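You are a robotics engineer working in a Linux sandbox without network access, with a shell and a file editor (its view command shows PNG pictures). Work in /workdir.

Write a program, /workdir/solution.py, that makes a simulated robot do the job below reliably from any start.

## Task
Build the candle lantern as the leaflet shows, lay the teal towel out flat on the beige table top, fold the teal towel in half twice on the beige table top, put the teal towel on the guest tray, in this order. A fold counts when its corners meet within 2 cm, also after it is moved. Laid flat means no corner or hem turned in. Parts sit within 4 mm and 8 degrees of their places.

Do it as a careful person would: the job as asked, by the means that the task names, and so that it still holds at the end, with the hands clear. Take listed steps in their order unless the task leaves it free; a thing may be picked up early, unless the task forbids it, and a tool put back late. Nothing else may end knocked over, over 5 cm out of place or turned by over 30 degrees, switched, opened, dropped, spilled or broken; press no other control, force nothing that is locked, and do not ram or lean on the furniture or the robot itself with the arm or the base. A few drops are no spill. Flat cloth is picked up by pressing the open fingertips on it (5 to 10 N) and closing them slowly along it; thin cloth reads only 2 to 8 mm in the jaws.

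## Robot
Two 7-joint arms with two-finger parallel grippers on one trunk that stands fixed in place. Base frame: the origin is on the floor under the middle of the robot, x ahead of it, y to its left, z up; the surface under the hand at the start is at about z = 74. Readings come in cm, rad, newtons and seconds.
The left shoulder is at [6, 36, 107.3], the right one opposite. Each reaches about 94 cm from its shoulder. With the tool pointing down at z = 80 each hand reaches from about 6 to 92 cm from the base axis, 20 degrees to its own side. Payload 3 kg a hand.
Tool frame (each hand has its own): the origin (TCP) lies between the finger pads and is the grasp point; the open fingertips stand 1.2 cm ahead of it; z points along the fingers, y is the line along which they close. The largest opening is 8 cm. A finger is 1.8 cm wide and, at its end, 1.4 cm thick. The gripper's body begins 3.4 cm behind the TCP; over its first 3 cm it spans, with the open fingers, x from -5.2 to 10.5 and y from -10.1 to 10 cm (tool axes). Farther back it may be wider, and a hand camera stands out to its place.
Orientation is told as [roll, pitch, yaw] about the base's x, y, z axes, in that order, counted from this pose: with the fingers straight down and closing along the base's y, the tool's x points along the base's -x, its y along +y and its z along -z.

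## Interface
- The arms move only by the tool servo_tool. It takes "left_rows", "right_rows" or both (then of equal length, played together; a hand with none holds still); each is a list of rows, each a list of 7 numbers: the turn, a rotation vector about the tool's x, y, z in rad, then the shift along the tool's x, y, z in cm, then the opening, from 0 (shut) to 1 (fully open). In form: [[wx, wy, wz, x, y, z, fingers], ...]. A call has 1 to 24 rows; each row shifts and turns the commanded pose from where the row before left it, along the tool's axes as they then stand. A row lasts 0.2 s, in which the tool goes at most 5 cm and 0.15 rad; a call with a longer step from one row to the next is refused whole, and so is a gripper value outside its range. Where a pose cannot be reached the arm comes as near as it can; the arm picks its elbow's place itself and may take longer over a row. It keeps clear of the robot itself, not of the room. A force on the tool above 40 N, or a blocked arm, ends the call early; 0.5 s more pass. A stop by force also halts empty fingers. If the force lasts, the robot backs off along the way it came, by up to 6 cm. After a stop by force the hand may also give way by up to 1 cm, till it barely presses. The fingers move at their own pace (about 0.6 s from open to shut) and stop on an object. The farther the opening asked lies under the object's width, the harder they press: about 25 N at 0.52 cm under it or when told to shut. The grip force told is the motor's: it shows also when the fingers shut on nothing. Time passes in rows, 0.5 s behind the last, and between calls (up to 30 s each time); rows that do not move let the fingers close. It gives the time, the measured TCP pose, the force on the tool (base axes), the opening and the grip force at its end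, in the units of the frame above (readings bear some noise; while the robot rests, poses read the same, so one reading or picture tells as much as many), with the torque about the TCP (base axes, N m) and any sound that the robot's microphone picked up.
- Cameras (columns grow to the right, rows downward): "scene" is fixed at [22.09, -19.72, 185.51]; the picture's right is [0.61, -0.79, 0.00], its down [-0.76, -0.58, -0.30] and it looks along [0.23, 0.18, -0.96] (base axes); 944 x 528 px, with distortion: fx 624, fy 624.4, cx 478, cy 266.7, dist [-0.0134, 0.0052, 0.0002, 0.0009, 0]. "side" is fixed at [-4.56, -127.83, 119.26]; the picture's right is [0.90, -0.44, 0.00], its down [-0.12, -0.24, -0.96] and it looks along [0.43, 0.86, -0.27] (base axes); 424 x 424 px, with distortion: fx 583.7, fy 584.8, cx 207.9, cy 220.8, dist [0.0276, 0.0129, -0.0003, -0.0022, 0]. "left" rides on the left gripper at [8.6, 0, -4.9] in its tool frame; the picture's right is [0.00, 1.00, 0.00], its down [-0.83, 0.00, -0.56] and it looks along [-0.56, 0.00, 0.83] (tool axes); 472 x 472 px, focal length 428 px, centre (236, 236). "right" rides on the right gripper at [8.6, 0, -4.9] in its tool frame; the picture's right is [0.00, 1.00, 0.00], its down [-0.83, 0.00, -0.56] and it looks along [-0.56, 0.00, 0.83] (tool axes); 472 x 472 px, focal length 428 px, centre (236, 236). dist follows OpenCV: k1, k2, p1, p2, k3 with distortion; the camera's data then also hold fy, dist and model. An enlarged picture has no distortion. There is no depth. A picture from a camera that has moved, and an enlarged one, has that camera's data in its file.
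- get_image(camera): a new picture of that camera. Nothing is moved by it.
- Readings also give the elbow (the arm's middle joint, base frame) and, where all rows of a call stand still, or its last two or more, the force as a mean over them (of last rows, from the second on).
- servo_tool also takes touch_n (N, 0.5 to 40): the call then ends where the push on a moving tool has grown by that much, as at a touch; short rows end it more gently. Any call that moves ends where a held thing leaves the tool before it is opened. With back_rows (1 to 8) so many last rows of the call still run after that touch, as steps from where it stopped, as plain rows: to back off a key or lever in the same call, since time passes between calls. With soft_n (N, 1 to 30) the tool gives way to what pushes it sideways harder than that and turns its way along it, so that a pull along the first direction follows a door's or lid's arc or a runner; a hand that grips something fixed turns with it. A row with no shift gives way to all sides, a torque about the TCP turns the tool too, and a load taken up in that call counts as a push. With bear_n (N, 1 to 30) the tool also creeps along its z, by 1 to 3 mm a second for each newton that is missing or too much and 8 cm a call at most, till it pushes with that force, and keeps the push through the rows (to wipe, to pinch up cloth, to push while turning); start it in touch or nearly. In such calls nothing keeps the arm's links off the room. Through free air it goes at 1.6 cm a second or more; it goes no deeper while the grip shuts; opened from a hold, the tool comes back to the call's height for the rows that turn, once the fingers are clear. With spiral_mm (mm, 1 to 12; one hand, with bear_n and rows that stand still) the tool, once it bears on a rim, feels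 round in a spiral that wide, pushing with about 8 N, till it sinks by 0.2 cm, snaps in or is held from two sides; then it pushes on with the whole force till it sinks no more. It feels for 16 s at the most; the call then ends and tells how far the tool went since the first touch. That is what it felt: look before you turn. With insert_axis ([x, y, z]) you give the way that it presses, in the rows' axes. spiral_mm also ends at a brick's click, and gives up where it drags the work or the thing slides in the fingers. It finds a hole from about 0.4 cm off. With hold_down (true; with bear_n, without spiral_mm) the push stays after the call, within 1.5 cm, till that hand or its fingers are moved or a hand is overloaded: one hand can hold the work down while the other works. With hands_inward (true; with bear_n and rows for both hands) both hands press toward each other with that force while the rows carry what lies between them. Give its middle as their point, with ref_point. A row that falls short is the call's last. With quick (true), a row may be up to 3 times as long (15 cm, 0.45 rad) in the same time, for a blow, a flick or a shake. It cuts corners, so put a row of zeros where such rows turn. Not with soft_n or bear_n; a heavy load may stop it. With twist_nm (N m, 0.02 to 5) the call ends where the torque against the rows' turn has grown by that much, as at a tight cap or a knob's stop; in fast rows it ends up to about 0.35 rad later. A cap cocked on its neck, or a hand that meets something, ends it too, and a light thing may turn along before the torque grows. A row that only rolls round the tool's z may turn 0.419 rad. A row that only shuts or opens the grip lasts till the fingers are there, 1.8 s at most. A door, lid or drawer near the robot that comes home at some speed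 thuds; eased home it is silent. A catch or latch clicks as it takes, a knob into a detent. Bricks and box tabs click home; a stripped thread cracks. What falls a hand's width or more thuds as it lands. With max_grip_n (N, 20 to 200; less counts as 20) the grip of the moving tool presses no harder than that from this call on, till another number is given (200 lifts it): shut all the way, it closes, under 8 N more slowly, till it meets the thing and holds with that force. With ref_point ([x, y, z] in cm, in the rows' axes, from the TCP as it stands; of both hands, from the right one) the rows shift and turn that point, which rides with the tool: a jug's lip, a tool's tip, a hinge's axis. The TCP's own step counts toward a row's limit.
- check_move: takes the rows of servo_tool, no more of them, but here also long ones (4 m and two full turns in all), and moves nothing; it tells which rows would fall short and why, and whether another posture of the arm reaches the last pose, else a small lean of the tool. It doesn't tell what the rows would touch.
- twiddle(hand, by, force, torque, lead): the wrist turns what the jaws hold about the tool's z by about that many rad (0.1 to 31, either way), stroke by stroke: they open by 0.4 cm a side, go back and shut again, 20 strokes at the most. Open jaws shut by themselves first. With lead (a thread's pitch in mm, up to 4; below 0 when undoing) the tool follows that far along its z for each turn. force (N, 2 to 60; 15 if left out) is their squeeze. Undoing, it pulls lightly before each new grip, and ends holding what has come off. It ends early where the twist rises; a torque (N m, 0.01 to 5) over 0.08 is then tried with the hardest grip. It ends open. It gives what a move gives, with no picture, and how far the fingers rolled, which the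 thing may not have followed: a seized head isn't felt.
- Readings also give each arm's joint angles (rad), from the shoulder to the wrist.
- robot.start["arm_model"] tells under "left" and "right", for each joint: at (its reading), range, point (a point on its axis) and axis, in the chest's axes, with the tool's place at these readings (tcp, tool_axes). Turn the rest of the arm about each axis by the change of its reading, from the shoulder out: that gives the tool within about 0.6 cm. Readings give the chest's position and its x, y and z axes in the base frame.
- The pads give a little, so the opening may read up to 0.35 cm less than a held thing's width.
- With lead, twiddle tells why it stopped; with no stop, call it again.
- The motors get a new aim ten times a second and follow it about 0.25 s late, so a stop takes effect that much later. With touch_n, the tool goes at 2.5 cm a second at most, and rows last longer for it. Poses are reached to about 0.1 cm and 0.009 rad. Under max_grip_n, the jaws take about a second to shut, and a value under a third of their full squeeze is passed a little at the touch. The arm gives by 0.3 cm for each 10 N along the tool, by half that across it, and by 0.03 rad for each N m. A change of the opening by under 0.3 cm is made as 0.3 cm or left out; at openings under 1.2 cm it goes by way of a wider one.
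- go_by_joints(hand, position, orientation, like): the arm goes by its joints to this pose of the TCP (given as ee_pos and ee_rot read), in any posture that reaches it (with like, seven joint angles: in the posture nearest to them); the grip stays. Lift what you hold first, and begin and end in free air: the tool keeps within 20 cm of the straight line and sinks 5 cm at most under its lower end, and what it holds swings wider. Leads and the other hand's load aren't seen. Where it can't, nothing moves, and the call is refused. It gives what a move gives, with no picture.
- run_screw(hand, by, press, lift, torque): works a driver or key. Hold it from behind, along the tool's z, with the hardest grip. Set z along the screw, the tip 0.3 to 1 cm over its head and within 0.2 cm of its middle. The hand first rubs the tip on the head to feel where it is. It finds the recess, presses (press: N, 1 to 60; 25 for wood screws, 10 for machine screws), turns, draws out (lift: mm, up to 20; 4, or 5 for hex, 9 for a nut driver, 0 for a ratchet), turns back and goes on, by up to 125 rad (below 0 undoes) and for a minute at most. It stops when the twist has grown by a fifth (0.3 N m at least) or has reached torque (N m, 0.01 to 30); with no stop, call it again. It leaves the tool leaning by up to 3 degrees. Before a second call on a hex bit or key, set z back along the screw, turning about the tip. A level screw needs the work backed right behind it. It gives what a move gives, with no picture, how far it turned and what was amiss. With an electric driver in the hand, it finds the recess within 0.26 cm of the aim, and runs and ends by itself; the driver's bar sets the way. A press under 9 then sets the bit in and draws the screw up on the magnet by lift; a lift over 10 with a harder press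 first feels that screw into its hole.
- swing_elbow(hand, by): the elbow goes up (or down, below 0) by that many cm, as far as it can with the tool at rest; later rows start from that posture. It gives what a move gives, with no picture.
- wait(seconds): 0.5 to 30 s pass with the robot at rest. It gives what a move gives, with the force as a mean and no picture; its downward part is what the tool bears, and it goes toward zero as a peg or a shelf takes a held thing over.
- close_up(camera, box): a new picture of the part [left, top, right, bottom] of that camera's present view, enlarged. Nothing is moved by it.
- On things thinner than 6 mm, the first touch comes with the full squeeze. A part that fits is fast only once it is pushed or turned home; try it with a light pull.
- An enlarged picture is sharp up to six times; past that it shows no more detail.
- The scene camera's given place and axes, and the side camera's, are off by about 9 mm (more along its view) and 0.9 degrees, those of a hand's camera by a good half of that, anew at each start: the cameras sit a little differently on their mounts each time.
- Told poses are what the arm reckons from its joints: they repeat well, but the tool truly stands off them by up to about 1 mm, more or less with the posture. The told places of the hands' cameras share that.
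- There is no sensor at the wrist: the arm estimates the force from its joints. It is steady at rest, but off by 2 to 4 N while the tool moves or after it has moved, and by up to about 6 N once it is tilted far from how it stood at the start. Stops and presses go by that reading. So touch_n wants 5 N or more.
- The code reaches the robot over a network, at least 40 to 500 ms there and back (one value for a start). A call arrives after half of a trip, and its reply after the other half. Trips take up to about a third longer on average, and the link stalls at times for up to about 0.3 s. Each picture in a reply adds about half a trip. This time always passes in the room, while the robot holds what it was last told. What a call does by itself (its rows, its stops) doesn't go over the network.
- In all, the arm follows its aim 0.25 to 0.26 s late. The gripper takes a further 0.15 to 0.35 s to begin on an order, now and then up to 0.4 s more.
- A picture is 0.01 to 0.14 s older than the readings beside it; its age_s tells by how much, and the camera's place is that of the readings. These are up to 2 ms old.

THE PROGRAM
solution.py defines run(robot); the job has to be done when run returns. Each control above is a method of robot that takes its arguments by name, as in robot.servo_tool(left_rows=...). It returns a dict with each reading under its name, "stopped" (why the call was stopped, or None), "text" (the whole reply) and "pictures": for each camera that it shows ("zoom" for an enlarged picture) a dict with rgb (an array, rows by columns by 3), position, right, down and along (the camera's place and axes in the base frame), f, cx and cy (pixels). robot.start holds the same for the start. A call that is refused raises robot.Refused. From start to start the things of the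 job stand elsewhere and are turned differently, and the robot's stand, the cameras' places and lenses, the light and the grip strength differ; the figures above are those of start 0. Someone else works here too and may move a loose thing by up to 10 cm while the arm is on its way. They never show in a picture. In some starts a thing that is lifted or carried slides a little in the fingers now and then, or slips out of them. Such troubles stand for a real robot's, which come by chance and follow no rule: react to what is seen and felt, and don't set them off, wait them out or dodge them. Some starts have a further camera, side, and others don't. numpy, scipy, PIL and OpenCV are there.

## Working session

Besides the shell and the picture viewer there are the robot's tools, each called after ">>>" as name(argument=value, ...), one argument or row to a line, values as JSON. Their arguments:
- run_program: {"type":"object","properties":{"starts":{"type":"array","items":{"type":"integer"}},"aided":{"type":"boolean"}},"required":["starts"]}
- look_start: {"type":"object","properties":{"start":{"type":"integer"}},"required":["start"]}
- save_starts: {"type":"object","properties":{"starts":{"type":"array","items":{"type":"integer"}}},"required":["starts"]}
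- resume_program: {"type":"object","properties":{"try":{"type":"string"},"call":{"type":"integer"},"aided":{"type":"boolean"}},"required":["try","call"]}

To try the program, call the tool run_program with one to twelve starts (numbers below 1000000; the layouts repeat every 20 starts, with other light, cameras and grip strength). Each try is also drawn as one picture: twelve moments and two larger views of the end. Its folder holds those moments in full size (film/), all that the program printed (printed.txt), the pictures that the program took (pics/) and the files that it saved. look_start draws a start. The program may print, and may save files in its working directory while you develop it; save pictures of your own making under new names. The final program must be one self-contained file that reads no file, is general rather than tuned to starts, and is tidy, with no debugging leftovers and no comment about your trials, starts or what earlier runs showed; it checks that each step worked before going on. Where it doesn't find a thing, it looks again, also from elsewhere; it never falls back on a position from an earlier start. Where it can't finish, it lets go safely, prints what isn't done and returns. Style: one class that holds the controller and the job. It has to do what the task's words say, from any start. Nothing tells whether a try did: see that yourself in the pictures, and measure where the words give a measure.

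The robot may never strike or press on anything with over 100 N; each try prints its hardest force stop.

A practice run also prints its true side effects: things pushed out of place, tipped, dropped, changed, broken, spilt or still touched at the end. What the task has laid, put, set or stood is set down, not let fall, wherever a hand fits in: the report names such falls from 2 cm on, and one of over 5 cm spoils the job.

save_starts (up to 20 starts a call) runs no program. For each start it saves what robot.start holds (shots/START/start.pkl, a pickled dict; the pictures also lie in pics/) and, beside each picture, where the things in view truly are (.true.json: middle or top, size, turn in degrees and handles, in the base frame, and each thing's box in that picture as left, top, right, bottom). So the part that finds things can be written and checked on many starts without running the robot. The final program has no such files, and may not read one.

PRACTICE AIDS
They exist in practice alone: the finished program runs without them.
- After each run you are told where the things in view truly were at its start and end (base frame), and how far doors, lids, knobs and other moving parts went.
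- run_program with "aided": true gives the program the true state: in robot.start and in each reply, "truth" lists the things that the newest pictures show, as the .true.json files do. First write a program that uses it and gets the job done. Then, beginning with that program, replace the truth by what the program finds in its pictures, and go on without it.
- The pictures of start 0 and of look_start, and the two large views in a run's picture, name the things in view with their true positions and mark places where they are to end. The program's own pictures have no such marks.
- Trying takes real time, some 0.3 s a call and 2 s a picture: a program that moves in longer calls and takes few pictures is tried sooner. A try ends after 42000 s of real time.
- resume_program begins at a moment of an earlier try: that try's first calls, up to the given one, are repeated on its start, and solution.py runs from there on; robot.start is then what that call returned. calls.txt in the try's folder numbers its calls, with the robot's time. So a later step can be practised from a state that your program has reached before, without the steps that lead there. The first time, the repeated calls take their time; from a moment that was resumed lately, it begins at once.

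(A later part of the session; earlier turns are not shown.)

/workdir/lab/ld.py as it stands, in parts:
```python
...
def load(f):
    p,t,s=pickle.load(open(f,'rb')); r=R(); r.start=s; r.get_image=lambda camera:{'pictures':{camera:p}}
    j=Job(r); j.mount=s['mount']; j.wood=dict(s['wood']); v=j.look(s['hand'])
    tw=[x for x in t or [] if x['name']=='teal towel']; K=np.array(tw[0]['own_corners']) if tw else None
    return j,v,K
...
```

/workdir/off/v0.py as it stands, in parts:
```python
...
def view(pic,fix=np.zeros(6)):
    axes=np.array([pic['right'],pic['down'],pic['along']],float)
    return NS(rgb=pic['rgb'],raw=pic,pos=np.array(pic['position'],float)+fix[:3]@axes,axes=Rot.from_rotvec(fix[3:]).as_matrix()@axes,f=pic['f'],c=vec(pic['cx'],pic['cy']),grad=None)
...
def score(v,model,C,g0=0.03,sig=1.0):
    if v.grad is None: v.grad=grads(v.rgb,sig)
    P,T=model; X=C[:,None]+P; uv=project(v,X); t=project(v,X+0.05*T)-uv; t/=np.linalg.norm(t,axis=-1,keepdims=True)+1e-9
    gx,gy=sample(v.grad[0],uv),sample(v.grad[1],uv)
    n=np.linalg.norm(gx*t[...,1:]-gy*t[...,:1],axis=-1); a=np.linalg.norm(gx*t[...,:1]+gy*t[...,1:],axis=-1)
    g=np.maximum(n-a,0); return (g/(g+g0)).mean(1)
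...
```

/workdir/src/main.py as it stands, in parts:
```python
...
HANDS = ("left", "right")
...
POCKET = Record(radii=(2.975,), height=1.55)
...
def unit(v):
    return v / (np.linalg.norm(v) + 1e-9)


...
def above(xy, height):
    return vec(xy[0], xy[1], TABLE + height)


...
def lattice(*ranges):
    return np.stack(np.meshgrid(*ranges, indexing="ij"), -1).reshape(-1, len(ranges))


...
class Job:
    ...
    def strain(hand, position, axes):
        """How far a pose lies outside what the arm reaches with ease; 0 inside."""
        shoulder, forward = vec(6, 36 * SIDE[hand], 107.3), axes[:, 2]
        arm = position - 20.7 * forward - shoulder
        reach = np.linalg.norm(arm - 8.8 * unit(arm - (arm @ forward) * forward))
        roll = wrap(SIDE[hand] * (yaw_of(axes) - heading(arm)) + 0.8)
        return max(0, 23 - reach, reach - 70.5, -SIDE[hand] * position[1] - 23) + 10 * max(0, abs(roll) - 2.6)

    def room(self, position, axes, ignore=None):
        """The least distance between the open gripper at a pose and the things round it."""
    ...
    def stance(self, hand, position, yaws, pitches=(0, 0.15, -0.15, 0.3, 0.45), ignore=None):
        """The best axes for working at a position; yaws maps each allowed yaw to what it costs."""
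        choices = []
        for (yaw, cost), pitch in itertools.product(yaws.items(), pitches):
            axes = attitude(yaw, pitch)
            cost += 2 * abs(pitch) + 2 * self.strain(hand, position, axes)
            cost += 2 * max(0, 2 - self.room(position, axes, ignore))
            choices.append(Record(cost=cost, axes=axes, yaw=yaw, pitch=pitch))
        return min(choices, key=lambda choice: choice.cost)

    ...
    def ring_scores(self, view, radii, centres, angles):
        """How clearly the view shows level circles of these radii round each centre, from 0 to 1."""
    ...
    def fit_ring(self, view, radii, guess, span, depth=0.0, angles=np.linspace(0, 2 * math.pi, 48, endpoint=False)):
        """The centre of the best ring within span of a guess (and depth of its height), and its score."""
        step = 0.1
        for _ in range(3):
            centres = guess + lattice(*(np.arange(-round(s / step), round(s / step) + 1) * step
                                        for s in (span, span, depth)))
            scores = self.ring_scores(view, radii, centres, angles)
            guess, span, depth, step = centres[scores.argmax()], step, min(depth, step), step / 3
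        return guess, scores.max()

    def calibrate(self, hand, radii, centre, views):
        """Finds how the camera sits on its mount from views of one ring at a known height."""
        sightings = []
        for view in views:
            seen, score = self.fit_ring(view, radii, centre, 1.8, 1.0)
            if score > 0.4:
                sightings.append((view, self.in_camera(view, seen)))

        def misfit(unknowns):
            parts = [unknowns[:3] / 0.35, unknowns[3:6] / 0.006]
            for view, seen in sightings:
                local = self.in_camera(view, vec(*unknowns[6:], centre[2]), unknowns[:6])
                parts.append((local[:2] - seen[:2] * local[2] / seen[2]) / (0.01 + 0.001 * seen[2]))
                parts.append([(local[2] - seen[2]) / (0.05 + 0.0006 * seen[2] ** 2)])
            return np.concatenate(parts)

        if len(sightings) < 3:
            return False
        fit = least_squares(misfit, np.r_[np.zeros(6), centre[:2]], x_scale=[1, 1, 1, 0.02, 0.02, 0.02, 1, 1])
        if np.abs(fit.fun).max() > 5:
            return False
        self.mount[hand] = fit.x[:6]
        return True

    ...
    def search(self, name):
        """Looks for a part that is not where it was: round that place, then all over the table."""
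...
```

```bash
cd /workdir && ls tools lab && cat tools/f3.py tools/fd.py tools/sm.py lab/ld.py && ls runs | tail -15
```

```text
lab:
c1.py
c2.py
g1.py
h1.py
heap.pkl
ld.py
p1.py
s1.py
t1.py
t2.py
t3.py
t4.py
tips.pkl

tools:
build.sh
dd.py
ed.py
f1.py
f2.py
f3.py
fd.py
go.sh
lg.py
lt.py
mock.py
mont.py
pk.py
sm.py
st.py
tl.py
import sys,re,glob,json,numpy as np
np.set_printoptions(precision=1,suppress=True,floatmode='fixed',linewidth=200,sign=' ')
def vs(s): return [np.array(v.split(),float) for v in re.findall(r'\[([-\d. ]+)\]',s)]
for run in sys.argv[1:]:
 for d in sorted(glob.glob(f'runs/{run}_start*')):
    L=open(d+'/log.txt').read().split('\n')
    for i,l in enumerate(L):
        if not l.startswith('DATA'): continue
        r=json.loads(l[5:]); K=np.array(r['K'])
        if r['tag']=='flat':
            o=np.argsort(K[:,1]); b=sorted(o[:2],key=lambda i:K[i,0]); t=sorted(o[2:],key=lambda i:K[i,0]); O=[b[0],t[0],t[1],b[1]]; P=r
        if r['tag'] in('half','half2'): H=K[O]; i0=i
        if r['tag']=='packet':
            blk=L[i0:i]; pin=[x for x in blk if ' pinch ' in x]; rel=[x for x in blk if ' release ' in x]; Q=K[O]
            if not rel or np.abs(Q[3]-Q[0]).max()>8: continue
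            u=(H[3]-H[0])[:2]; u/=np.linalg.norm(u); M=np.c_[u,[-u[1],u[0]]]; f=lambda p:(p[:2]-H[0][:2])@M
            T=vs(pin[0].split('|')[1])[::2]; g=re.findall(r' g(\S+)',pin[0]); T2=vs(rel[0].split('|')[1])[::2]; R=np.array(vs(rel[0].split('|')[0])[-4:])[O]
            print(d[5:8],d[-2:],f"m{P['margin']} e{P['end']:.1f} a{P['apex']:.1f} g{P.get('gape',0)} x{P.get('extra',0):.1f} d{-f(H[1])[0]:.1f},{(f(H[3])-f(H[2]))[0]:.1f} g{g[0]},{g[1]} pinL{f(T[0])-f(H[3])} relL{f(T2[0])} relR{f(T2[1])} | L1{f(Q[0])} L2{f(Q[1])} L3{f(Q[2])} L4{f(Q[3])} z{Q[3][2]} | L4rel{f(R[3])} z{R[3][2]}")
import sys,glob,json,numpy as np
np.set_printoptions(precision=1,suppress=True,floatmode='fixed')
rows=[]
for run in sys.argv[1:]:
  for d in sorted(glob.glob(f'runs/{run}_start*')):
    cur=None
    for l in open(d+'/log.txt'):
        if not l.startswith('DATA'): continue
        r=json.loads(l[5:]); K=np.array(r.pop('K')); tag=r.pop('tag'); r.pop('t')
        if tag=='flat':
            o=np.argsort(K[:,1]); b=sorted(o[:2],key=lambda i:K[i,0]); t=sorted(o[2:],key=lambda i:K[i,0]); L=[b[0],t[0],t[1],b[1]]
            cur=dict(d=d[5:8]+'_'+d.split('start')[1],P=r); rows.append(cur)
        else: cur[tag]=K[L]
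for c in rows:
    s=c['d']+' '+' '.join(f'{k[:2]}{v}' for k,v in c['P'].items())
    if 'half' in c:
        H=c['half']; ex=(H[3]-H[0])[:2]; ex/=np.linalg.norm(ex); B=np.c_[ex,[-ex[1],ex[0]]]
        s+=f"\n     half n{(H[1]-H[0])[:2]@B} f{(H[2]-H[3])[:2]@B} z{H[:,2]}"
        if 'packet' in c:
            P=c['packet']; q=(P[1:,:2]-P[0,:2])@B; D=max(np.linalg.norm((a-b)[:2]) for a in P for b in P)
            s+=f" | L2{q[0]} L3{q[1]} L4{q[2]} z{P[:,2]} S{-q[0,0]+q[2,0]-q[1,0]:.1f} D{D:.1f}"
        if 'tray' in c: P=c['tray']; s+=f" tray D{max(np.linalg.norm((a-b)[:2]) for a in P for b in P):.1f}"
    print(s)
import sys,re,glob
# compact towel history per start
for d in sorted(glob.glob(f'runs/{sys.argv[1]}_start*')):
    out=[]; n=0
    for l in open(d+'/log.txt'):
        t=l.split('s ')[0]
        if m:=re.search(r' look_at_towel .*area (\d+) .* v(\d+)',l): out.append(f'{m[1]}(v{m[2]})')
        elif m:=re.search(r' (spread_by_diagonal|spread_by_edge|first_fold|second_fold|put_on_tray) +-> (RAISED .{0,45})?',l): out.append({'spread_by_diagonal':'D','spread_by_edge':'E','first_fold':'F1','second_fold':'F2','put_on_tray':'TRAY'}[m[1]]+(f'!{m[2][7:].strip()}!' if m[2] else ''))
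        elif 'lies_flat  -> True' in l: out.append(f'FLAT@{t}')
        elif ' insert chimney' in l and 'RAISED' not in l: out=[x for x in out if x.startswith('[')]+[f'L@{t}']
        elif l.startswith('Setback') and not any(x.startswith('L@') for x in out): out.append('['+l[9:45].strip()+']')
        elif re.match(r'\w*Error|Not done|Done|END',l): out.append(l.strip()[:90])
    print(d[-7:],' '.join(out)); print()
import sys,pickle,glob,re,numpy as np,cv2
sys.path.insert(0,'/workdir/src'); import importlib, main as M
from main import *
class R: pass
def load(f):
    p,t,s=pickle.load(open(f,'rb')); r=R(); r.start=s; r.get_image=lambda camera:{'pictures':{camera:p}}
    j=Job(r); j.mount=s['mount']; j.wood=dict(s['wood']); v=j.look(s['hand'])
    tw=[x for x in t or [] if x['name']=='teal towel']; K=np.array(tw[0]['own_corners']) if tw else None
    return j,v,K
def looks(run):
    for d in sorted(glob.glob(f'/workdir/runs/{run}_start*')):
        for l in open(d+'/log.txt'):
            if m:=re.search(r' look_at_towel .*area (\d+) .* v(\d+)',l):
                yield d.split('start')[1],int(m[2]),int(m[1]),glob.glob(f'{d}/p{int(m[2]):03d}*.pkl')[0]
def show(ims,cols,W=300,name='a'):
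    ims=[cv2.resize(i,(W,W*i.shape[0]//i.shape[1]),interpolation=cv2.INTER_AREA) for i in ims]
    while len(ims)%cols: ims.append(ims[0]*0)
    cv2.imwrite(f'/workdir/v/{name}.png',np.vstack([np.hstack(ims[i:i+cols]) for i in range(0,len(ims),cols)]))
def img(v):
    im=v.picture['rgb'][:350,:,::-1].astype(np.float32); return np.ascontiguousarray(np.clip(im*170/np.percentile(im,80),0,255).astype(np.uint8))
041_start74
041_start75
041_start78
042_start80
042_start81
042_start83
042_start84
042_start86
042_start88
042_start89
042_start91
042_start92
042_start94
042_start96
042_start99
```

```bash
cd /workdir && cat tools/build.sh tools/mock.py && python3 - <<'E'
import json,glob,numpy as np,math
for n in range(20):
    T={}
    for f in glob.glob(f'shots/{n}/pics/*.true.json'):
        d=json.load(open(f))
        for t in (d if isinstance(d,list) else d.get('things',d.get('truth',[]))): T[t['name']+('_top' if 'top' in t else '')]=t
    tr=T.get('guest tray'); lf=T.get('leaflet')
    if n==0: print(lf,tr)
    cx,cy=tr['centre'][0]+13,tr['centre'][1]+34.5
    print(n,round(cx,1),round(cy,1),lf and lf['centre'],lf and lf.get('yaw'))
E
grep -h "find_leaflet" runs/04[012]_start*/log.txt | cut -c1-170 | head -40
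```

```text
cd /workdir; cat src/main.py dev/spy.py "$@" > solution.py
# crude kinematic stand-in with a painter's renderer, to catch crashes before a real run
import pickle,json,glob,sys,runpy,os,numpy as np,cv2,math
from scipy.spatial.transform import Rotation as Rot
R0=np.diag([-1.,1.,-1.]); A=lambda *a:np.array(a,float)
class Refused(Exception): pass
PP={'brass candle cup':(2.9,2.2,(150,100,20)),'votive candle':(1.85,5.2,(215,205,180)),'amber glass chimney':(2.6,8.4,(170,90,30))}
class M:
    Refused=Refused
    def __init__(s,i):
        s.start=pickle.load(open(f'/workdir/shots/{i}/start.pkl','rb')); s.r={k:v for k,v in s.start.items() if k!='pictures'}
        T={t['name']+('_top' if 'top' in t else ''):t for f in glob.glob(f'/workdir/shots/{i}/pics/*.true.json') for t in json.load(open(f))['things']}
        s.cx,s.cy=T['beige table top_top']['top'][:2]; s.leaf=T['leaflet']; s.p={n:A(*T[n]['centre'][:2],74) for n in PP}; s.h={}; s.cloth=set()
        c=A(*T['teal towel']['centre'][:2]); s.tw=c+A((-9,-9),(-3,0),(-11,10),(0,6),(9,10),(8,-10)); s.stage=int(sys.argv[2]) if len(sys.argv)>2 else 0
        s.fail=set(map(int,sys.argv[3:])); s.ng=0
    def pose(s,h): return np.array(s.r[h+'_ee_pos']),Rot.from_euler('xyz',s.r[h+'_ee_rot']).as_matrix()@R0
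    def servo_tool(s,**k):
        rel=None; s.r['stopped']=None
        for h in('left','right'):
            p,R=s.pose(h); rows=k.get(h+'_rows') or []; assert len(rows)<=24; json.dumps(k)
            for w in rows:
                q=3 if k.get("quick") else 1; assert np.linalg.norm(w[:3])<=0.15*q and np.linalg.norm(w[3:6])<=5*q and 0<=w[6]<=1,w
                p=p+R@w[3:6]; R=R@Rot.from_rotvec(w[:3]).as_matrix(); g=w[6]*8
                if h in s.h:
                    n,o=s.h[h]; fl=74+(0 if p[1]>s.cy-22 else {2.9:.6,1.85:1,2.6:.95}[PP[n][0]]); p[2]=max(p[2],fl-o[2]); s.p[n]=p+o
                    if g>2*PP[n][0]: del s.h[h]
                    else: g=2*PP[n][0]
                elif h in s.cloth:
                    if g>2: s.cloth.discard(h); rel=p
                    else: g=1.6
                elif g==0 and s.r[h+'_finger_gap']>0:
                    s.ng+=1; n=min(PP,key=lambda n:np.linalg.norm(s.p[n][:2]-p[:2]))
                    if s.ng in s.fail: pass
                    elif np.linalg.norm(s.p[n][:2]-p[:2])<1 and 'bear_n' not in k: s.h[h]=(n,s.p[n]-p); g=2*PP[n][0]
                    elif p[2]<79: s.cloth.add(h); g=1.6
                s.r[h+'_finger_gap']=round(g,2)
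            s.r[h+'_ee_pos']=[round(float(x),2) for x in p]; s.r[h+'_ee_rot']=list(Rot.from_matrix(R@R0).as_euler('xyz'))
        if rel is not None and not s.cloth:
            s.stage+=1; x=rel[0]; y=(s.r['left_ee_pos'][1]+s.r['right_ee_pos'][1])/2; B=lambda x,y,a,b:A((x,y),(x+a,y),(x+a,y+b),(x,y+b))
            s.tw=[0,A((x,y-26.7),(x+24.6,y-10.4),(x+17.7,y),(x+24.6,y+10.4),(x,y+26.7)),B(x-4,y-22.3,29.5,44.6),B(x-3.2,y,29.5,22.5),B(x-4,y-11.2,15.5,22.5),B(x-11,rel[1]-5,22.5,15)][min(s.stage,5)]
        s.r['t']+=0.5+0.2*len(k.get('left_rows') or k.get('right_rows')); return dict(s.r)
    def swing_elbow(s,**k): return dict(s.r)
    def wait(s,seconds): return dict(s.r)
    def go_by_joints(s,hand,position,orientation,like=None):
        s.r[hand+"_ee_pos"]=list(position); s.r[hand+"_ee_rot"]=list(orientation); return dict(s.r)
    def get_image(s,camera):
        c=dict(s.start['pictures'][camera])
        if camera not in('left','right'): return {'pictures':{camera:c}}
        p,R=s.pose(camera); c.update(position=p+R@[8.6,0,-4.9],right=R@[0,1,0],down=R@[-.828,0,-.561],along=R@[-.561,0,.828]); im=np.full((472,472,3),(110,100,85),np.uint8)
        def poly(P,col):
            d=(np.array(P,float)-c['position'])@np.array([c['right'],c['down'],c['along']]).T; o=[]
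            for a,b in zip(d,np.roll(d,-1,0)):
                if a[2]>1: o.append(a)
                if (a[2]>1)!=(b[2]>1): o.append(a+(b-a)*(1-a[2])/(b[2]-a[2]))
            if len(o)>2: o=np.array(o); cv2.fillPoly(im,[np.int32(16*(236+427.6*o[:,:2]/o[:,2:]))],col,cv2.LINE_AA,4)
        box=lambda x,y,a,b,z:[(x-a,y-b,z),(x+a,y-b,z),(x+a,y+b,z),(x-a,y+b,z)]; an=np.linspace(0,6.283,48); disc=lambda q,r:q+np.c_[r*np.cos(an),r*np.sin(an),0*an]
        poly(box(s.cx,s.cy,35,65,74),(195,160,112)); a=math.radians(s.leaf['yaw']+90); n=A(math.cos(a),math.sin(a),0); t=A(-n[1],n[0],0); F=A(*s.leaf['centre'][:2],74)-9.65*n; U=14*n+A(0,0,26.5)
        poly([F-21*t,F+21*t,F+21*t+U,F-21*t+U],(200,195,180)); poly(box(s.cx-13,s.cy-34.5,17.5,11,76.2),(95,64,47)); poly(disc(A(s.cx+.5,s.cy-34.5,75.55),2.975),(60,40,30))
        poly(np.c_[s.tw,np.full(len(s.tw),74.4)],(100,130,115))
        if s.stage==1: poly(np.c_[[s.tw[0],s.tw[0]+(.3,0),s.tw[3]+(-.3,-1),s.tw[3]+(-.6,-1)],np.full(4,74.8)],(70,95,85))
        for n,(r,H,col) in PP.items():
            for z in np.linspace(0,H,25): poly(disc(s.p[n]+[0,0,z],r),tuple(int(v*.7) for v in col))
            poly(disc(s.p[n]+[0,0,H],r),col)
            if r>2: poly(disc(s.p[n]+[0,0,H],r-.24),tuple(int(v*.6) for v in col))
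        c['rgb']=im; return {**({'truth':[{'name':'teal towel','own_corners':[[67.6,22.5,74.3],[38.3,22.3,74.3],[38.6,-22.3,74.3],[68.1,-22,74.3]]}]} if os.environ.get('TRUTH') else {}),'pictures':{camera:c},'stopped':None,'text':''}
os.makedirs('/tmp/mock',exist_ok=True); os.chdir('/tmp/mock'); os.system('rm -f p*.pkl')
runpy.run_path(os.environ.get('SOL','/workdir/solution.py'))['run'](M(int(sys.argv[1])))
{'name': 'leaflet', 'centre': [84.0, 0.4, 87.3], 'size': [42.0, 19.3, 26.5], 'yaw': -92.0, 'tilt': 0, 'foot_top_z': [74.0, 100.5], 'box': [0, 231, 341, 472]} {'name': 'guest tray', 'centre': [50.4, -48.5, 75.1], 'size': [22.0, 35.0, 2.2], 'yaw': -90.0, 'tilt': 0, 'foot_top_z': [74.0, 76.2]}
0 63.4 -14.0 [84.0, 0.4, 87.3] -92.0
1 63.4 -9.0 [81.0, 9.7, 87.3] -75.0
2 58.4 -4.0 [75.9, 7.2, 87.3] -103.0
3 73.4 -9.0 [85.2, 2.9, 87.3] -91.0
4 58.4 1.0 [76.2, 13.8, 87.3] -96.0
5 73.4 -4.0 [89.9, -3.2, 87.3] -93.0
6 73.4 -4.0 [87.7, 13.2, 87.3] -79.0
7 68.4 -4.0 [87.8, -5.0, 87.3] -91.0
8 58.4 1.0 [77.2, 6.5, 87.3] -101.0
9 68.4 -9.0 [80.8, -1.4, 87.3] -92.0
10 68.4 -14.0 [84.4, -2.3, 87.3] -86.0
11 68.4 1.0 [87.9, 5.2, 87.3] -85.0
12 68.4 -4.0 [86.6, -6.3, 87.3] -84.0
13 78.4 1.0 [90.8, 5.2, 87.3] -89.0
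14 78.4 -14.0 None None
15 73.4 1.0 [91.1, -2.4, 87.3] -96.0
16 68.4 -4.0 [87.6, 14.5, 87.3] -84.0
17 68.4 1.0 [86.6, 5.5, 87.3] -75.0
18 73.4 -14.0 [93.0, -2.0, 87.3] -86.0
19 63.4 -9.0 [77.7, -0.1, 87.3] -102.0
13s #14  find_leaflet 0.6 -> None (foot=[75.20 1.20] back=[1.00 -0.05])T[84.0, 0.4, 87.3] tilt 0 yaw -92.0
16s #14  find_leaflet 0.6 -> None (foot=[66.40 9.20] back=[0.98 -0.21])T[75.9, 7.2, 87.3] tilt 0 yaw -103.0
14s #14  find_leaflet 0.6 -> None (foot=[75.60 11.20] back=[1.00 -0.03])T[85.2, 2.9, 87.3] tilt 0 yaw -91.0
15s #14  find_leaflet 0.6 -> None (foot=[66.40 14.00] back=[0.99 -0.10])T[76.2, 13.8, 87.3] tilt 0 yaw -96.0
13s #14  find_leaflet 0.6 -> None (foot=[78.00 10.80] back=[0.98 0.21])T[87.7, 13.2, 87.3] tilt 0 yaw -79.0
14s #14  find_leaflet 0.6 -> None (foot=[67.20 8.40] back=[0.98 -0.18])T[77.2, 6.5, 87.3] tilt 0 yaw -101.0
14s #14  find_leaflet 0.6 -> None (foot=[71.20 -0.80] back=[1.00 -0.05])T[80.8, -1.4, 87.3] tilt 0 yaw -92.0
16s #14  find_leaflet 0.6 -> None (foot=[78.00 4.00] back=[1.00 0.08])T[87.9, 5.2, 87.3] tilt 0 yaw -85.0
14s #14  find_leaflet 0.6 -> None NoneT[90.8, 5.3, 87.3] tilt 0 yaw -89.0
16s #16  find_leaflet 0.6 -> None (foot=[80.80 4.40] back=[1.00 0.03])T[90.8, 5.3, 87.3] tilt 0 yaw -89.0
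14s #14  find_leaflet 0.6 -> None (foot=[86.40 -10.00] back=[1.00 0.03])
14s #14  find_leaflet 0.6 -> None (foot=[83.20 -3.20] back=[1.00 0.08])
16s #14  find_leaflet 0.6 -> None (foot=[68.40 1.20] back=[0.98 -0.18])T[77.7, -0.1, 87.3] tilt 0 yaw -102.0
14s #14  find_leaflet 0.6 -> None (foot=[74.40 0.40] back=[1.00 -0.03])T[84.0, 0.4, 87.3] tilt 0 yaw -92.0
18s #14  find_leaflet 0.6 -> None (foot=[72.00 7.20] back=[0.97 0.23])T[81.0, 9.8, 87.3] tilt 0 yaw -75.0
14s #14  find_leaflet 0.6 -> None (foot=[66.40 10.00] back=[0.98 -0.21])T[75.9, 7.2, 87.3] tilt 0 yaw -103.0
15s #14  find_leaflet 0.6 -> None (foot=[67.20 15.60] back=[0.99 -0.10])T[76.2, 13.8, 87.3] tilt 0 yaw -96.0
13s #14  find_leaflet 0.6 -> None (foot=[80.80 -3.60] back=[1.00 -0.05])T[89.9, -3.3, 87.3] tilt 0 yaw -93.0
16s #14  find_leaflet 0.6 -> None (foot=[78.00 -5.60] back=[1.00 0.00])T[87.8, -5.0, 87.3] tilt 0 yaw -91.0
16s #14  find_leaflet 0.6 -> None (foot=[68.00 7.60] back=[0.98 -0.18])T[77.2, 6.5, 87.3] tilt 0 yaw -101.0
13s #14  find_leaflet 0.6 -> None (foot=[75.60 -3.60] back=[1.00 0.08])T[84.4, -2.3, 87.3] tilt 0 yaw -86.0
16s #14  find_leaflet 0.6 -> None NoneT[90.8, 5.3, 87.3] tilt 0 yaw -89.0
18s #16  find_leaflet 0.6 -> None (foot=[81.60 5.20] back=[1.00 0.05])T[90.8, 5.3, 87.3] tilt 0 yaw -89.0
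14s #14  find_leaflet 0.6 -> None (foot=[87.20 -10.00] back=[1.00 -0.03])
16s #14  find_leaflet 0.6 -> None (foot=[81.60 -1.60] back=[0.99 -0.10])T[91.1, -2.4, 87.3] tilt 0 yaw -96.0
15s #14  find_leaflet 0.6 -> None (foot=[83.20 -3.20] back=[1.00 0.05])
16s #14  find_leaflet 0.6 -> None (foot=[74.40 0.80] back=[1.00 -0.03])T[84.0, 0.4, 87.3] tilt 0 yaw -92.0
14s #14  find_leaflet 0.6 -> None (foot=[71.60 7.60] back=[0.97 0.23])T[81.0, 9.8, 87.3] tilt 0 yaw -75.0
16s #14  find_leaflet 0.6 -> None (foot=[75.20 2.40] back=[1.00 0.00])T[85.2, 3.0, 87.3] tilt 0 yaw -91.0
14s #14  find_leaflet 0.6 -> None (foot=[66.40 15.20] back=[0.99 -0.10])T[76.2, 13.8, 87.3] tilt 0 yaw -96.0
15s #14  find_leaflet 0.6 -> None (foot=[78.40 10.80] back=[0.98 0.21])T[87.7, 13.2, 87.3] tilt 0 yaw -79.0
15s #14  find_leaflet 0.6 -> None (foot=[68.40 8.40] back=[0.98 -0.18])T[77.2, 6.5, 87.3] tilt 0 yaw -101.0
21s #14  find_leaflet 0.6 -> None (foot=[71.20 -1.20] back=[1.00 -0.03])T[80.8, -1.4, 87.3] tilt 0 yaw -92.0
16s #14  find_leaflet 0.6 -> None (foot=[79.20 4.00] back=[1.00 0.08])T[87.9, 5.2, 87.3] tilt 0 yaw -85.0
14s #14  find_leaflet 0.6 -> None (foot=[76.80 -8.00] back=[0.99 0.10])T[86.6, -6.3, 87.3] tilt 0 yaw -84.0
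18s #14  find_leaflet 0.6 -> None (foot=[86.40 -10.40] back=[1.00 -0.05])
14s #14  find_leaflet 0.6 -> None (foot=[77.20 13.60] back=[0.99 0.13])T[87.6, 14.5, 87.3] tilt 0 yaw -84.0
15s #14  find_leaflet 0.6 -> None (foot=[68.40 2.00] back=[0.98 -0.21])T[77.7, -0.1, 87.3] tilt 0 yaw -102.0
```

```bash
cd /workdir && python3 tools/f3.py 041 042 | cut -c1-260; grep -h -m12 "" runs/042_start99/log.txt | cut -c1-250; ls runs/042_start99 | head -40
```

```text
041 60 m4.6 e4.2 a10.6 g3.2 x0.0 d1.3,1.6 g0.63,0.76 pinL[-4.1 -0.5] relL[ 5.4 -0.7] relR[  5.6 -18.2] | L1[ 0.8 -0.0] L2[-0.4  0.8] L3[-1.4  1.9] L4[-0.3 -1.0] z2.5 | L4rel[ 6.5 -0.6] z2.4
041 60 m4.6 e4.9 a10.3 g3.2 x0.0 d1.3,1.5 g0.48,0.51 pinL[-4.0 -2.1] relL[ 6.3 -1.8] relR[  6.1 -18.9] | L1[ 0.8  0.1] L2[-0.3  0.1] L3[-0.0  0.5] L4[ 1.5 -1.1] z2.3 | L4rel[ 6.1 -1.8] z5.6
041 61 m4.6 e5.1 a11.0 g5.5 x0.0 d1.2,1.6 g0.67,0.75 pinL[-4.4 -0.2] relL[ 7.0 -1.0] relR[  7.8 -18.5] | L1[ 0.4 -0.1] L2[-0.9  0.3] L3[-2.0  1.5] L4[-0.8 -2.2] z2.7 | L4rel[ 8.4 -2.4] z3.6
041 62 m5.0 e5.6 a10.5 g3.2 x0.0 d1.5,1.7 g0.5,0.95 pinL[-4.4 -2.4] relL[ 7.5 -1.3] relR[  6.8 -18.6] | L1[ 1.2  0.6] L2[-0.2  0.8] L3[ 2.1  2.0] L4[ 4.2  0.7] z2.4 | L4rel[ 7.3 -0.0] z3.1
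041 62 m4.2 e5.2 a11.3 g3.2 x0.0 d0.9,0.6 g1.35,0.68 pinL[-3.5 -1.5] relL[ 5.5 -1.5] relR[  6.4 -18.9] | L1[ 0.8  0.2] L2[-0.1  0.5] L3[-0.4  0.9] L4[ 1.7 -1.2] z3.3 | L4rel[ 6.8 -0.8] z2.7
041 65 m4.6 e5.2 a10.3 g5.5 x0.0 d2.2,2.6 g0.7,0.49 pinL[-3.7 -1.1] relL[ 7.8 -1.2] relR[  8.1 -18.5] | L1[ 0.5  0.2] L2[-1.9 -1.5] L3[ 1.7  2.2] L4[ 1.3 -0.8] z2.9 | L4rel[ 8.3 -1.7] z5.2
041 68 m4.6 e4.6 a10.4 g3.2 x0.0 d1.1,1.4 g0.71,0.83 pinL[-3.8 -1.0] relL[ 5.6 -0.9] relR[  5.7 -18.4] | L1[ 0.5 -0.4] L2[-0.7  0.1] L3[-0.6  2.1] L4[ 0.5 -0.4] z2.8 | L4rel[ 6.8 -0.4] z2.7
041 68 m4.6 e5.3 a11.4 g5.5 x0.0 d2.3,2.0 g0.67,0.64 pinL[-3.7 -1.5] relL[ 7.5 -1.4] relR[  7.8 -18.5] | L1[ 1.2  0.1] L2[-1.1  0.0] L3[ 1.0  1.9] L4[ 1.2 -0.1] z2.6 | L4rel[ 8.2 -0.6] z3.3
041 70 m4.6 e5.0 a11.1 g5.5 x0.0 d2.0,2.3 g0.55,0.5 pinL[-3.9 -1.1] relL[ 7.8 -1.2] relR[  8.3 -18.9] | L1[ 0.4 -0.2] L2[-1.8 -0.4] L3[ 0.5  1.1] L4[ 1.6 -1.0] z2.3 | L4rel[ 7.9 -1.8] z4.8
041 73 m5.0 e5.0 a10.4 g5.5 x0.0 d1.6,2.0 g0.46,0.7 pinL[-4.4 -0.7] relL[ 8.0 -0.5] relR[  7.8 -17.8] | L1[ 0.8  0.1] L2[-0.8  1.3] L3[ 1.3  2.5] L4[ 2.6 -0.3] z2.3 | L4rel[ 6.3 -1.4] z5.9
041 78 m4.2 e5.7 a11.2 g3.2 x0.0 d1.4,1.8 g0.65,1.1 pinL[-3.8 -0.9] relL[ 6.3 -0.7] relR[  6.0 -18.1] | L1[ 1.3  0.0] L2[-0.2 -0.0] L3[ 0.9  2.3] L4[ 1.2 -0.5] z2.9 | L4rel[ 7.6 -0.7] z2.8
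041 78 m5.0 e5.2 a10.6 g5.5 x0.0 d1.4,1.5 g0.61,0.91 pinL[-4.3 -0.7] relL[ 7.8 -0.7] relR[  7.7 -18.3] | L1[ 0.5  0.0] L2[-1.0  0.5] L3[ 1.0  2.0] L4[ 2.5 -0.4] z2.3 | L4rel[ 6.1 -0.8] z4.9
042 81 m4.6 e5.1 a10.3 g4.2 x0.6 d0.7,1.1 g0.7,0.86 pinL[-4.2 -2.8] relL[ 6.6 -2.4] relR[  6.8 -18.5] | L1[ 0.6  0.4] L2[-0.1  0.6] L3[-1.0  0.8] L4[ 1.3  0.4] z2.8 | L4rel[ 7.3  0.2] z4.6
042 86 m4.6 e5.0 a10.1 g4.2 x2.0 d1.5,1.3 g0.66,0.91 pinL[-3.6 -2.2] relL[ 6.6 -3.0] relR[  9.1 -19.0] | L1[ 0.9  0.2] L2[-0.4 -0.1] L3[-0.7 -0.4] L4[ 0.5 -1.3] z2.7 | L4rel[ 7.8 -0.7] z3.0
042 88 m4.6 e4.6 a10.0 g3.2 x1.8 d0.3,0.6 g0.65,0.88 pinL[-3.7 -1.8] relL[ 5.8 -3.5] relR[  8.9 -19.5] | L1[ 0.4 -0.0] L2[-0.0 -0.3] L3[-1.6 -2.4] L4[ 1.2 -2.8] z3.6 | L4rel[ 7.0 -2.1] z3.3
042 91 m4.6 e4.4 a10.2 g4.2 x1.3 d0.6,0.6 g0.68,0.93 pinL[-3.7 -2.1] relL[ 6.2 -2.4] relR[  7.6 -18.7] | L1[ 0.4  0.2] L2[-0.2  1.0] L3[-1.7  0.1] L4[ 0.7 -1.1] z2.8 | L4rel[ 7.5 -0.9] z3.3
4s #3  find_tray  -> v1 (middle=[50.30 -43.10] length=33.20 width=21.20 axis=[1.00 -0.00])T[50.4, -43.5, 75.1] tilt 0 yaw -90.0
4s #4  find_edges  -> None near 28.2 wall 56.4 T[63.4, -9.0, 74.0]
12s #12  part_views  -> (v3 v4 v5 v6) 
12s #12  find_edges  -> None near 28.4 wall 56.6 T[63.4, -9.0, 74.0]
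15s #14  find_leaflet 0.6 -> None (foot=[68.40 2.00] back=[0.98 -0.21])T[77.7, -0.1, 87.3] tilt 0 yaw -102.0
15s #14  find_parts  -> {cup:[56.10 22.00 74.00] can:[41.40 37.00 74.00] chi:[40.20 22.90 74.00]} T[56.5, 21.8, 75.1] T[41.8, 36.8, 76.7] T[40.5, 22.6, 78.2]
31s #24  calibrate right -> False [0.000 0.000 0.000 0.000 0.000 0.000]
37s #26  find_tray  -> v13 (middle=[50.10 -43.30] length=33.20 width=21.20 axis=[1.00 -0.00])T[50.4, -43.5, 75.1] tilt 0 yaw -90.0
52s #36  calibrate right -> False [0.000 0.000 0.000 0.000 0.000 0.000]
58s #38  find_tray  -> v19 (middle=[50.10 -43.30] length=33.20 width=21.20 axis=[1.00 -0.00])T[50.4, -43.5, 75.1] tilt 0 yaw -90.0
73s #48  calibrate right -> False [0.000 0.000 0.000 0.000 0.000 0.000]
79s #50  find_tray  -> v25 (middle=[50.10 -43.30] length=33.20 width=21.20 axis=[1.00 0.00])T[50.4, -43.5, 75.1] tilt 0 yaw -90.0
arm.txt
calls.txt
film
film.png
log.txt
p001_find_tray_r.pkl
p002_survey_l.pkl
p003_part_views_l.pkl
p004_part_views_l.pkl
p005_part_views_l.pkl
p006_part_views_l.pkl
p007_survey_r.pkl
p008_survey_r.pkl
p009_survey_r.pkl
p010_survey_r.pkl
p011_survey_r.pkl
p012_survey_r.pkl
p013_find_tray_r.pkl
p014_survey_r.pkl
p015_survey_r.pkl
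p016_survey_r.pkl
p017_survey_r.pkl
p018_survey_r.pkl
p019_find_tray_r.pkl
p020_survey_r.pkl
p021_survey_r.pkl
p022_survey_r.pkl
p023_survey_r.pkl
p024_survey_r.pkl
p025_find_tray_r.pkl
pics
printed.txt
solution.py
```

```bash
cd /workdir && cp src/main.py src/main_v4.py && python3 - <<'E'
import re
s=open('src/main.py').read()
def rep(a,b):
    global s
    assert s.count(a)==1,(s.count(a),a)
    s=s.replace(a,b)
rep('''        """The centre of the best ring within span of a guess (and depth of its height), and its score."""
        step = 0.1
        for _ in range(3):
            centres = guess + lattice(*(np.arange(-round(s / step), round(s / step) + 1) * step
                                        for s in (span, span, depth)))
            scores = self.ring_scores(view, radii, centres, angles)
            guess, span, depth, step = centres[scores.argmax()], step, min(depth, step), step / 3
        return guess, scores.max()
''','''        """The centre of the best ring within span of a guess (and depth along the sight), and its score."""
        step = 0.1
        for _ in range(3):
            ways = np.array([(1, 0, 0), (0, 1, 0), 3 * unit(guess - view.picture["position"])])
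            counts = [round(size / step) for size in (span, span, depth / 3)]
            centres = guess + step * lattice(*(np.arange(-count, count + 1) for count in counts)) @ ways
            scores = self.ring_scores(view, radii, centres, angles)
            guess, span, depth, step = centres[scores.argmax()], step, min(depth, 3 * step), step / 3
        return guess, scores.max()
''')
rep("self.fit_ring(view, radii, centre, 1.8, 1.0)","self.fit_ring(view, radii, centre, 2.2, 3.0)")
rep("parts = [unknowns[:3] / 0.35, unknowns[3:6] / 0.006]","parts = [unknowns[:3] / (0.4, 0.4, 0.8), unknowns[3:6] / 0.006]")
rep('''            cost += 2 * abs(pitch) + 2 * self.strain(hand, position, axes)
            cost += 2 * max(0, 2 - self.room(position, axes, ignore))
            choices.append(Record(cost=cost, axes=axes, yaw=yaw, pitch=pitch))
''','''            room = self.room(position, axes, ignore)
            fault = self.strain(hand, position, axes) + 10 * max(0, 0.8 - room)
            cost += 2 * (abs(pitch) + fault + max(0, 2 - room))
            choices.append(Record(cost=cost, fault=fault, axes=axes, yaw=yaw, pitch=pitch))
''')
open('src/main.py','w').write(s)
E
cat > lab/c3.py <<'E'
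from ld import *
import time
for d in sorted(glob.glob('/workdir/runs/04[12]_start*')):
    L=open(d+'/log.txt').read()
    fs=sorted(glob.glob(d+'/p0*.pkl')); 
    # right calibration views: p001 + survey_r views after the leaflet view
    out=d[-11:]
    m=re.search(r'find_tray  -> v1 \(middle=\[(\S+) (\S+)\].*axis=\[(\S+) (\S+)\].*T\[(\S+), (\S+),',L)
    if not m: continue
    mid=np.array(m.groups()[:2],float); ax=np.array(m.groups()[2:4],float); pocket=above(mid+13.5*ax,1.55)
    j,v,_=load(fs[0]); j.mount={h:np.zeros(6) for h in HANDS}
    vs=[v]
    for f in fs[6:14]:
        if 'find_tray' in f: break
        if f.endswith('survey_r.pkl'):
            w=load(f)[1]
            if w.picture['position'][2]<100: vs.append(w)
    t=time.time(); ok=j.calibrate('right',POCKET.radii,pocket,vs)
    print(out,len(vs),ok,j.mount['right'].round(3),re.search(r'calibrate right -> (.*)',L)[1],round(time.time()-t,1),flush=True)
E
cd lab && python3 c3.py
```

```text
041_start60 6 True [ 0.148 -0.058  0.796  0.003 -0.003  0.001] True [0.119 -0.061 0.743 0.003 -0.003 0.002] 2.1
041_start61 6 True [-0.074  0.512 -0.45  -0.008 -0.01   0.003] True [-0.076 0.512 -0.435 -0.007 -0.010 0.003] 2.0
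041_start62 6 True [ 0.044 -0.074  0.133  0.001 -0.005  0.   ] True [0.040 -0.074 0.127 0.001 -0.005 0.000] 2.0
041_start64 6 True [-0.352 -0.329  0.891 -0.007  0.012 -0.001] True [-0.349 -0.332 0.852 -0.007 0.013 -0.001] 2.1
041_start65 6 True [ 0.842  0.038 -0.704 -0.003 -0.     0.002] True [0.841 0.034 -0.660 -0.002 -0.000 0.002] 2.0
041_start67 6 True [ 0.455  0.196 -0.366  0.    -0.001 -0.   ] True [0.448 0.193 -0.348 -0.000 -0.001 -0.000] 2.0
041_start68 6 True [-3.810e-01  3.280e-01  1.147e+00  1.000e-03 -1.300e-02  2.000e-03] True [-0.371 0.327 1.098 0.001 -0.013 0.001] 2.0
041_start70 6 True [-0.086 -0.24   0.93   0.001 -0.001  0.002] True [-0.086 -0.237 0.898 0.001 -0.000 0.002] 2.0
041_start73 5 True [ 0.446 -0.177  0.069 -0.008  0.    -0.   ] True [0.448 -0.185 0.080 -0.008 0.001 0.000] 1.5
041_start74 5 True [-0.066 -0.111 -0.186  0.001  0.006 -0.001] True [-0.059 -0.119 -0.156 0.001 0.007 -0.001] 1.6
041_start75 6 True [-0.818 -0.315 -0.483  0.004 -0.008  0.   ] True [-0.819 -0.316 -0.455 0.004 -0.008 -0.000] 1.9
041_start78 6 True [ 0.067  0.331  0.133  0.005 -0.007  0.002] True [0.060 0.337 0.121 0.005 -0.007 0.002] 1.9
042_start80 6 True [-0.333 -0.165 -0.07   0.002 -0.004 -0.   ] True [-0.328 -0.163 -0.062 0.002 -0.004 0.000] 2.0
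042_start81 6 True [ 0.421  0.201  0.286  0.005 -0.01   0.003] True [0.418 0.206 0.266 0.005 -0.010 0.003] 2.0
042_start83 6 True [-0.417 -0.025 -0.243  0.    -0.002  0.   ] True [-0.416 -0.026 -0.245 0.000 -0.002 0.000] 2.1
042_start84 6 True [-0.07  -0.638  0.315  0.001 -0.006  0.   ] True [-0.069 -0.630 0.300 0.001 -0.005 0.000] 2.1
042_start86 6 True [-0.165 -0.004 -0.576 -0.002  0.004  0.001] True [-0.160 -0.002 -0.539 -0.002 0.004 0.001] 2.2
042_start88 6 True [ 0.034 -0.05  -0.802  0.001  0.004  0.002] True [0.032 -0.044 -0.761 0.001 0.003 0.002] 2.1
042_start89 6 True [ 0.435  0.003  0.795  0.002  0.005 -0.003] True [0.468 -0.001 0.796 0.002 0.005 -0.003] 2.0
042_start91 6 True [-0.212  0.209  0.297 -0.003  0.003 -0.002] True [-0.205 0.209 0.280 -0.003 0.003 -0.002] 2.1
042_start92 6 True [ 0.478 -0.12   0.276  0.015 -0.003  0.002] True [0.497 -0.111 0.261 0.015 -0.003 0.002] 2.0
042_start94 5 True [ 0.099  0.387  0.302  0.008  0.002 -0.001] True [0.097 0.392 0.280 0.008 0.002 -0.001] 1.8
042_start96 6 True [ 0.259 -0.171  0.507  0.009  0.006 -0.003] True [0.250 -0.174 0.475 0.010 0.006 -0.003] 2.1
042_start99 6 True [-1.670e-01 -3.000e-02 -2.284e+00  2.000e-03 -1.000e-03  0.000e+00] False [0.000 0.000 0.000 0.000 0.000 0.000] 2.0
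```

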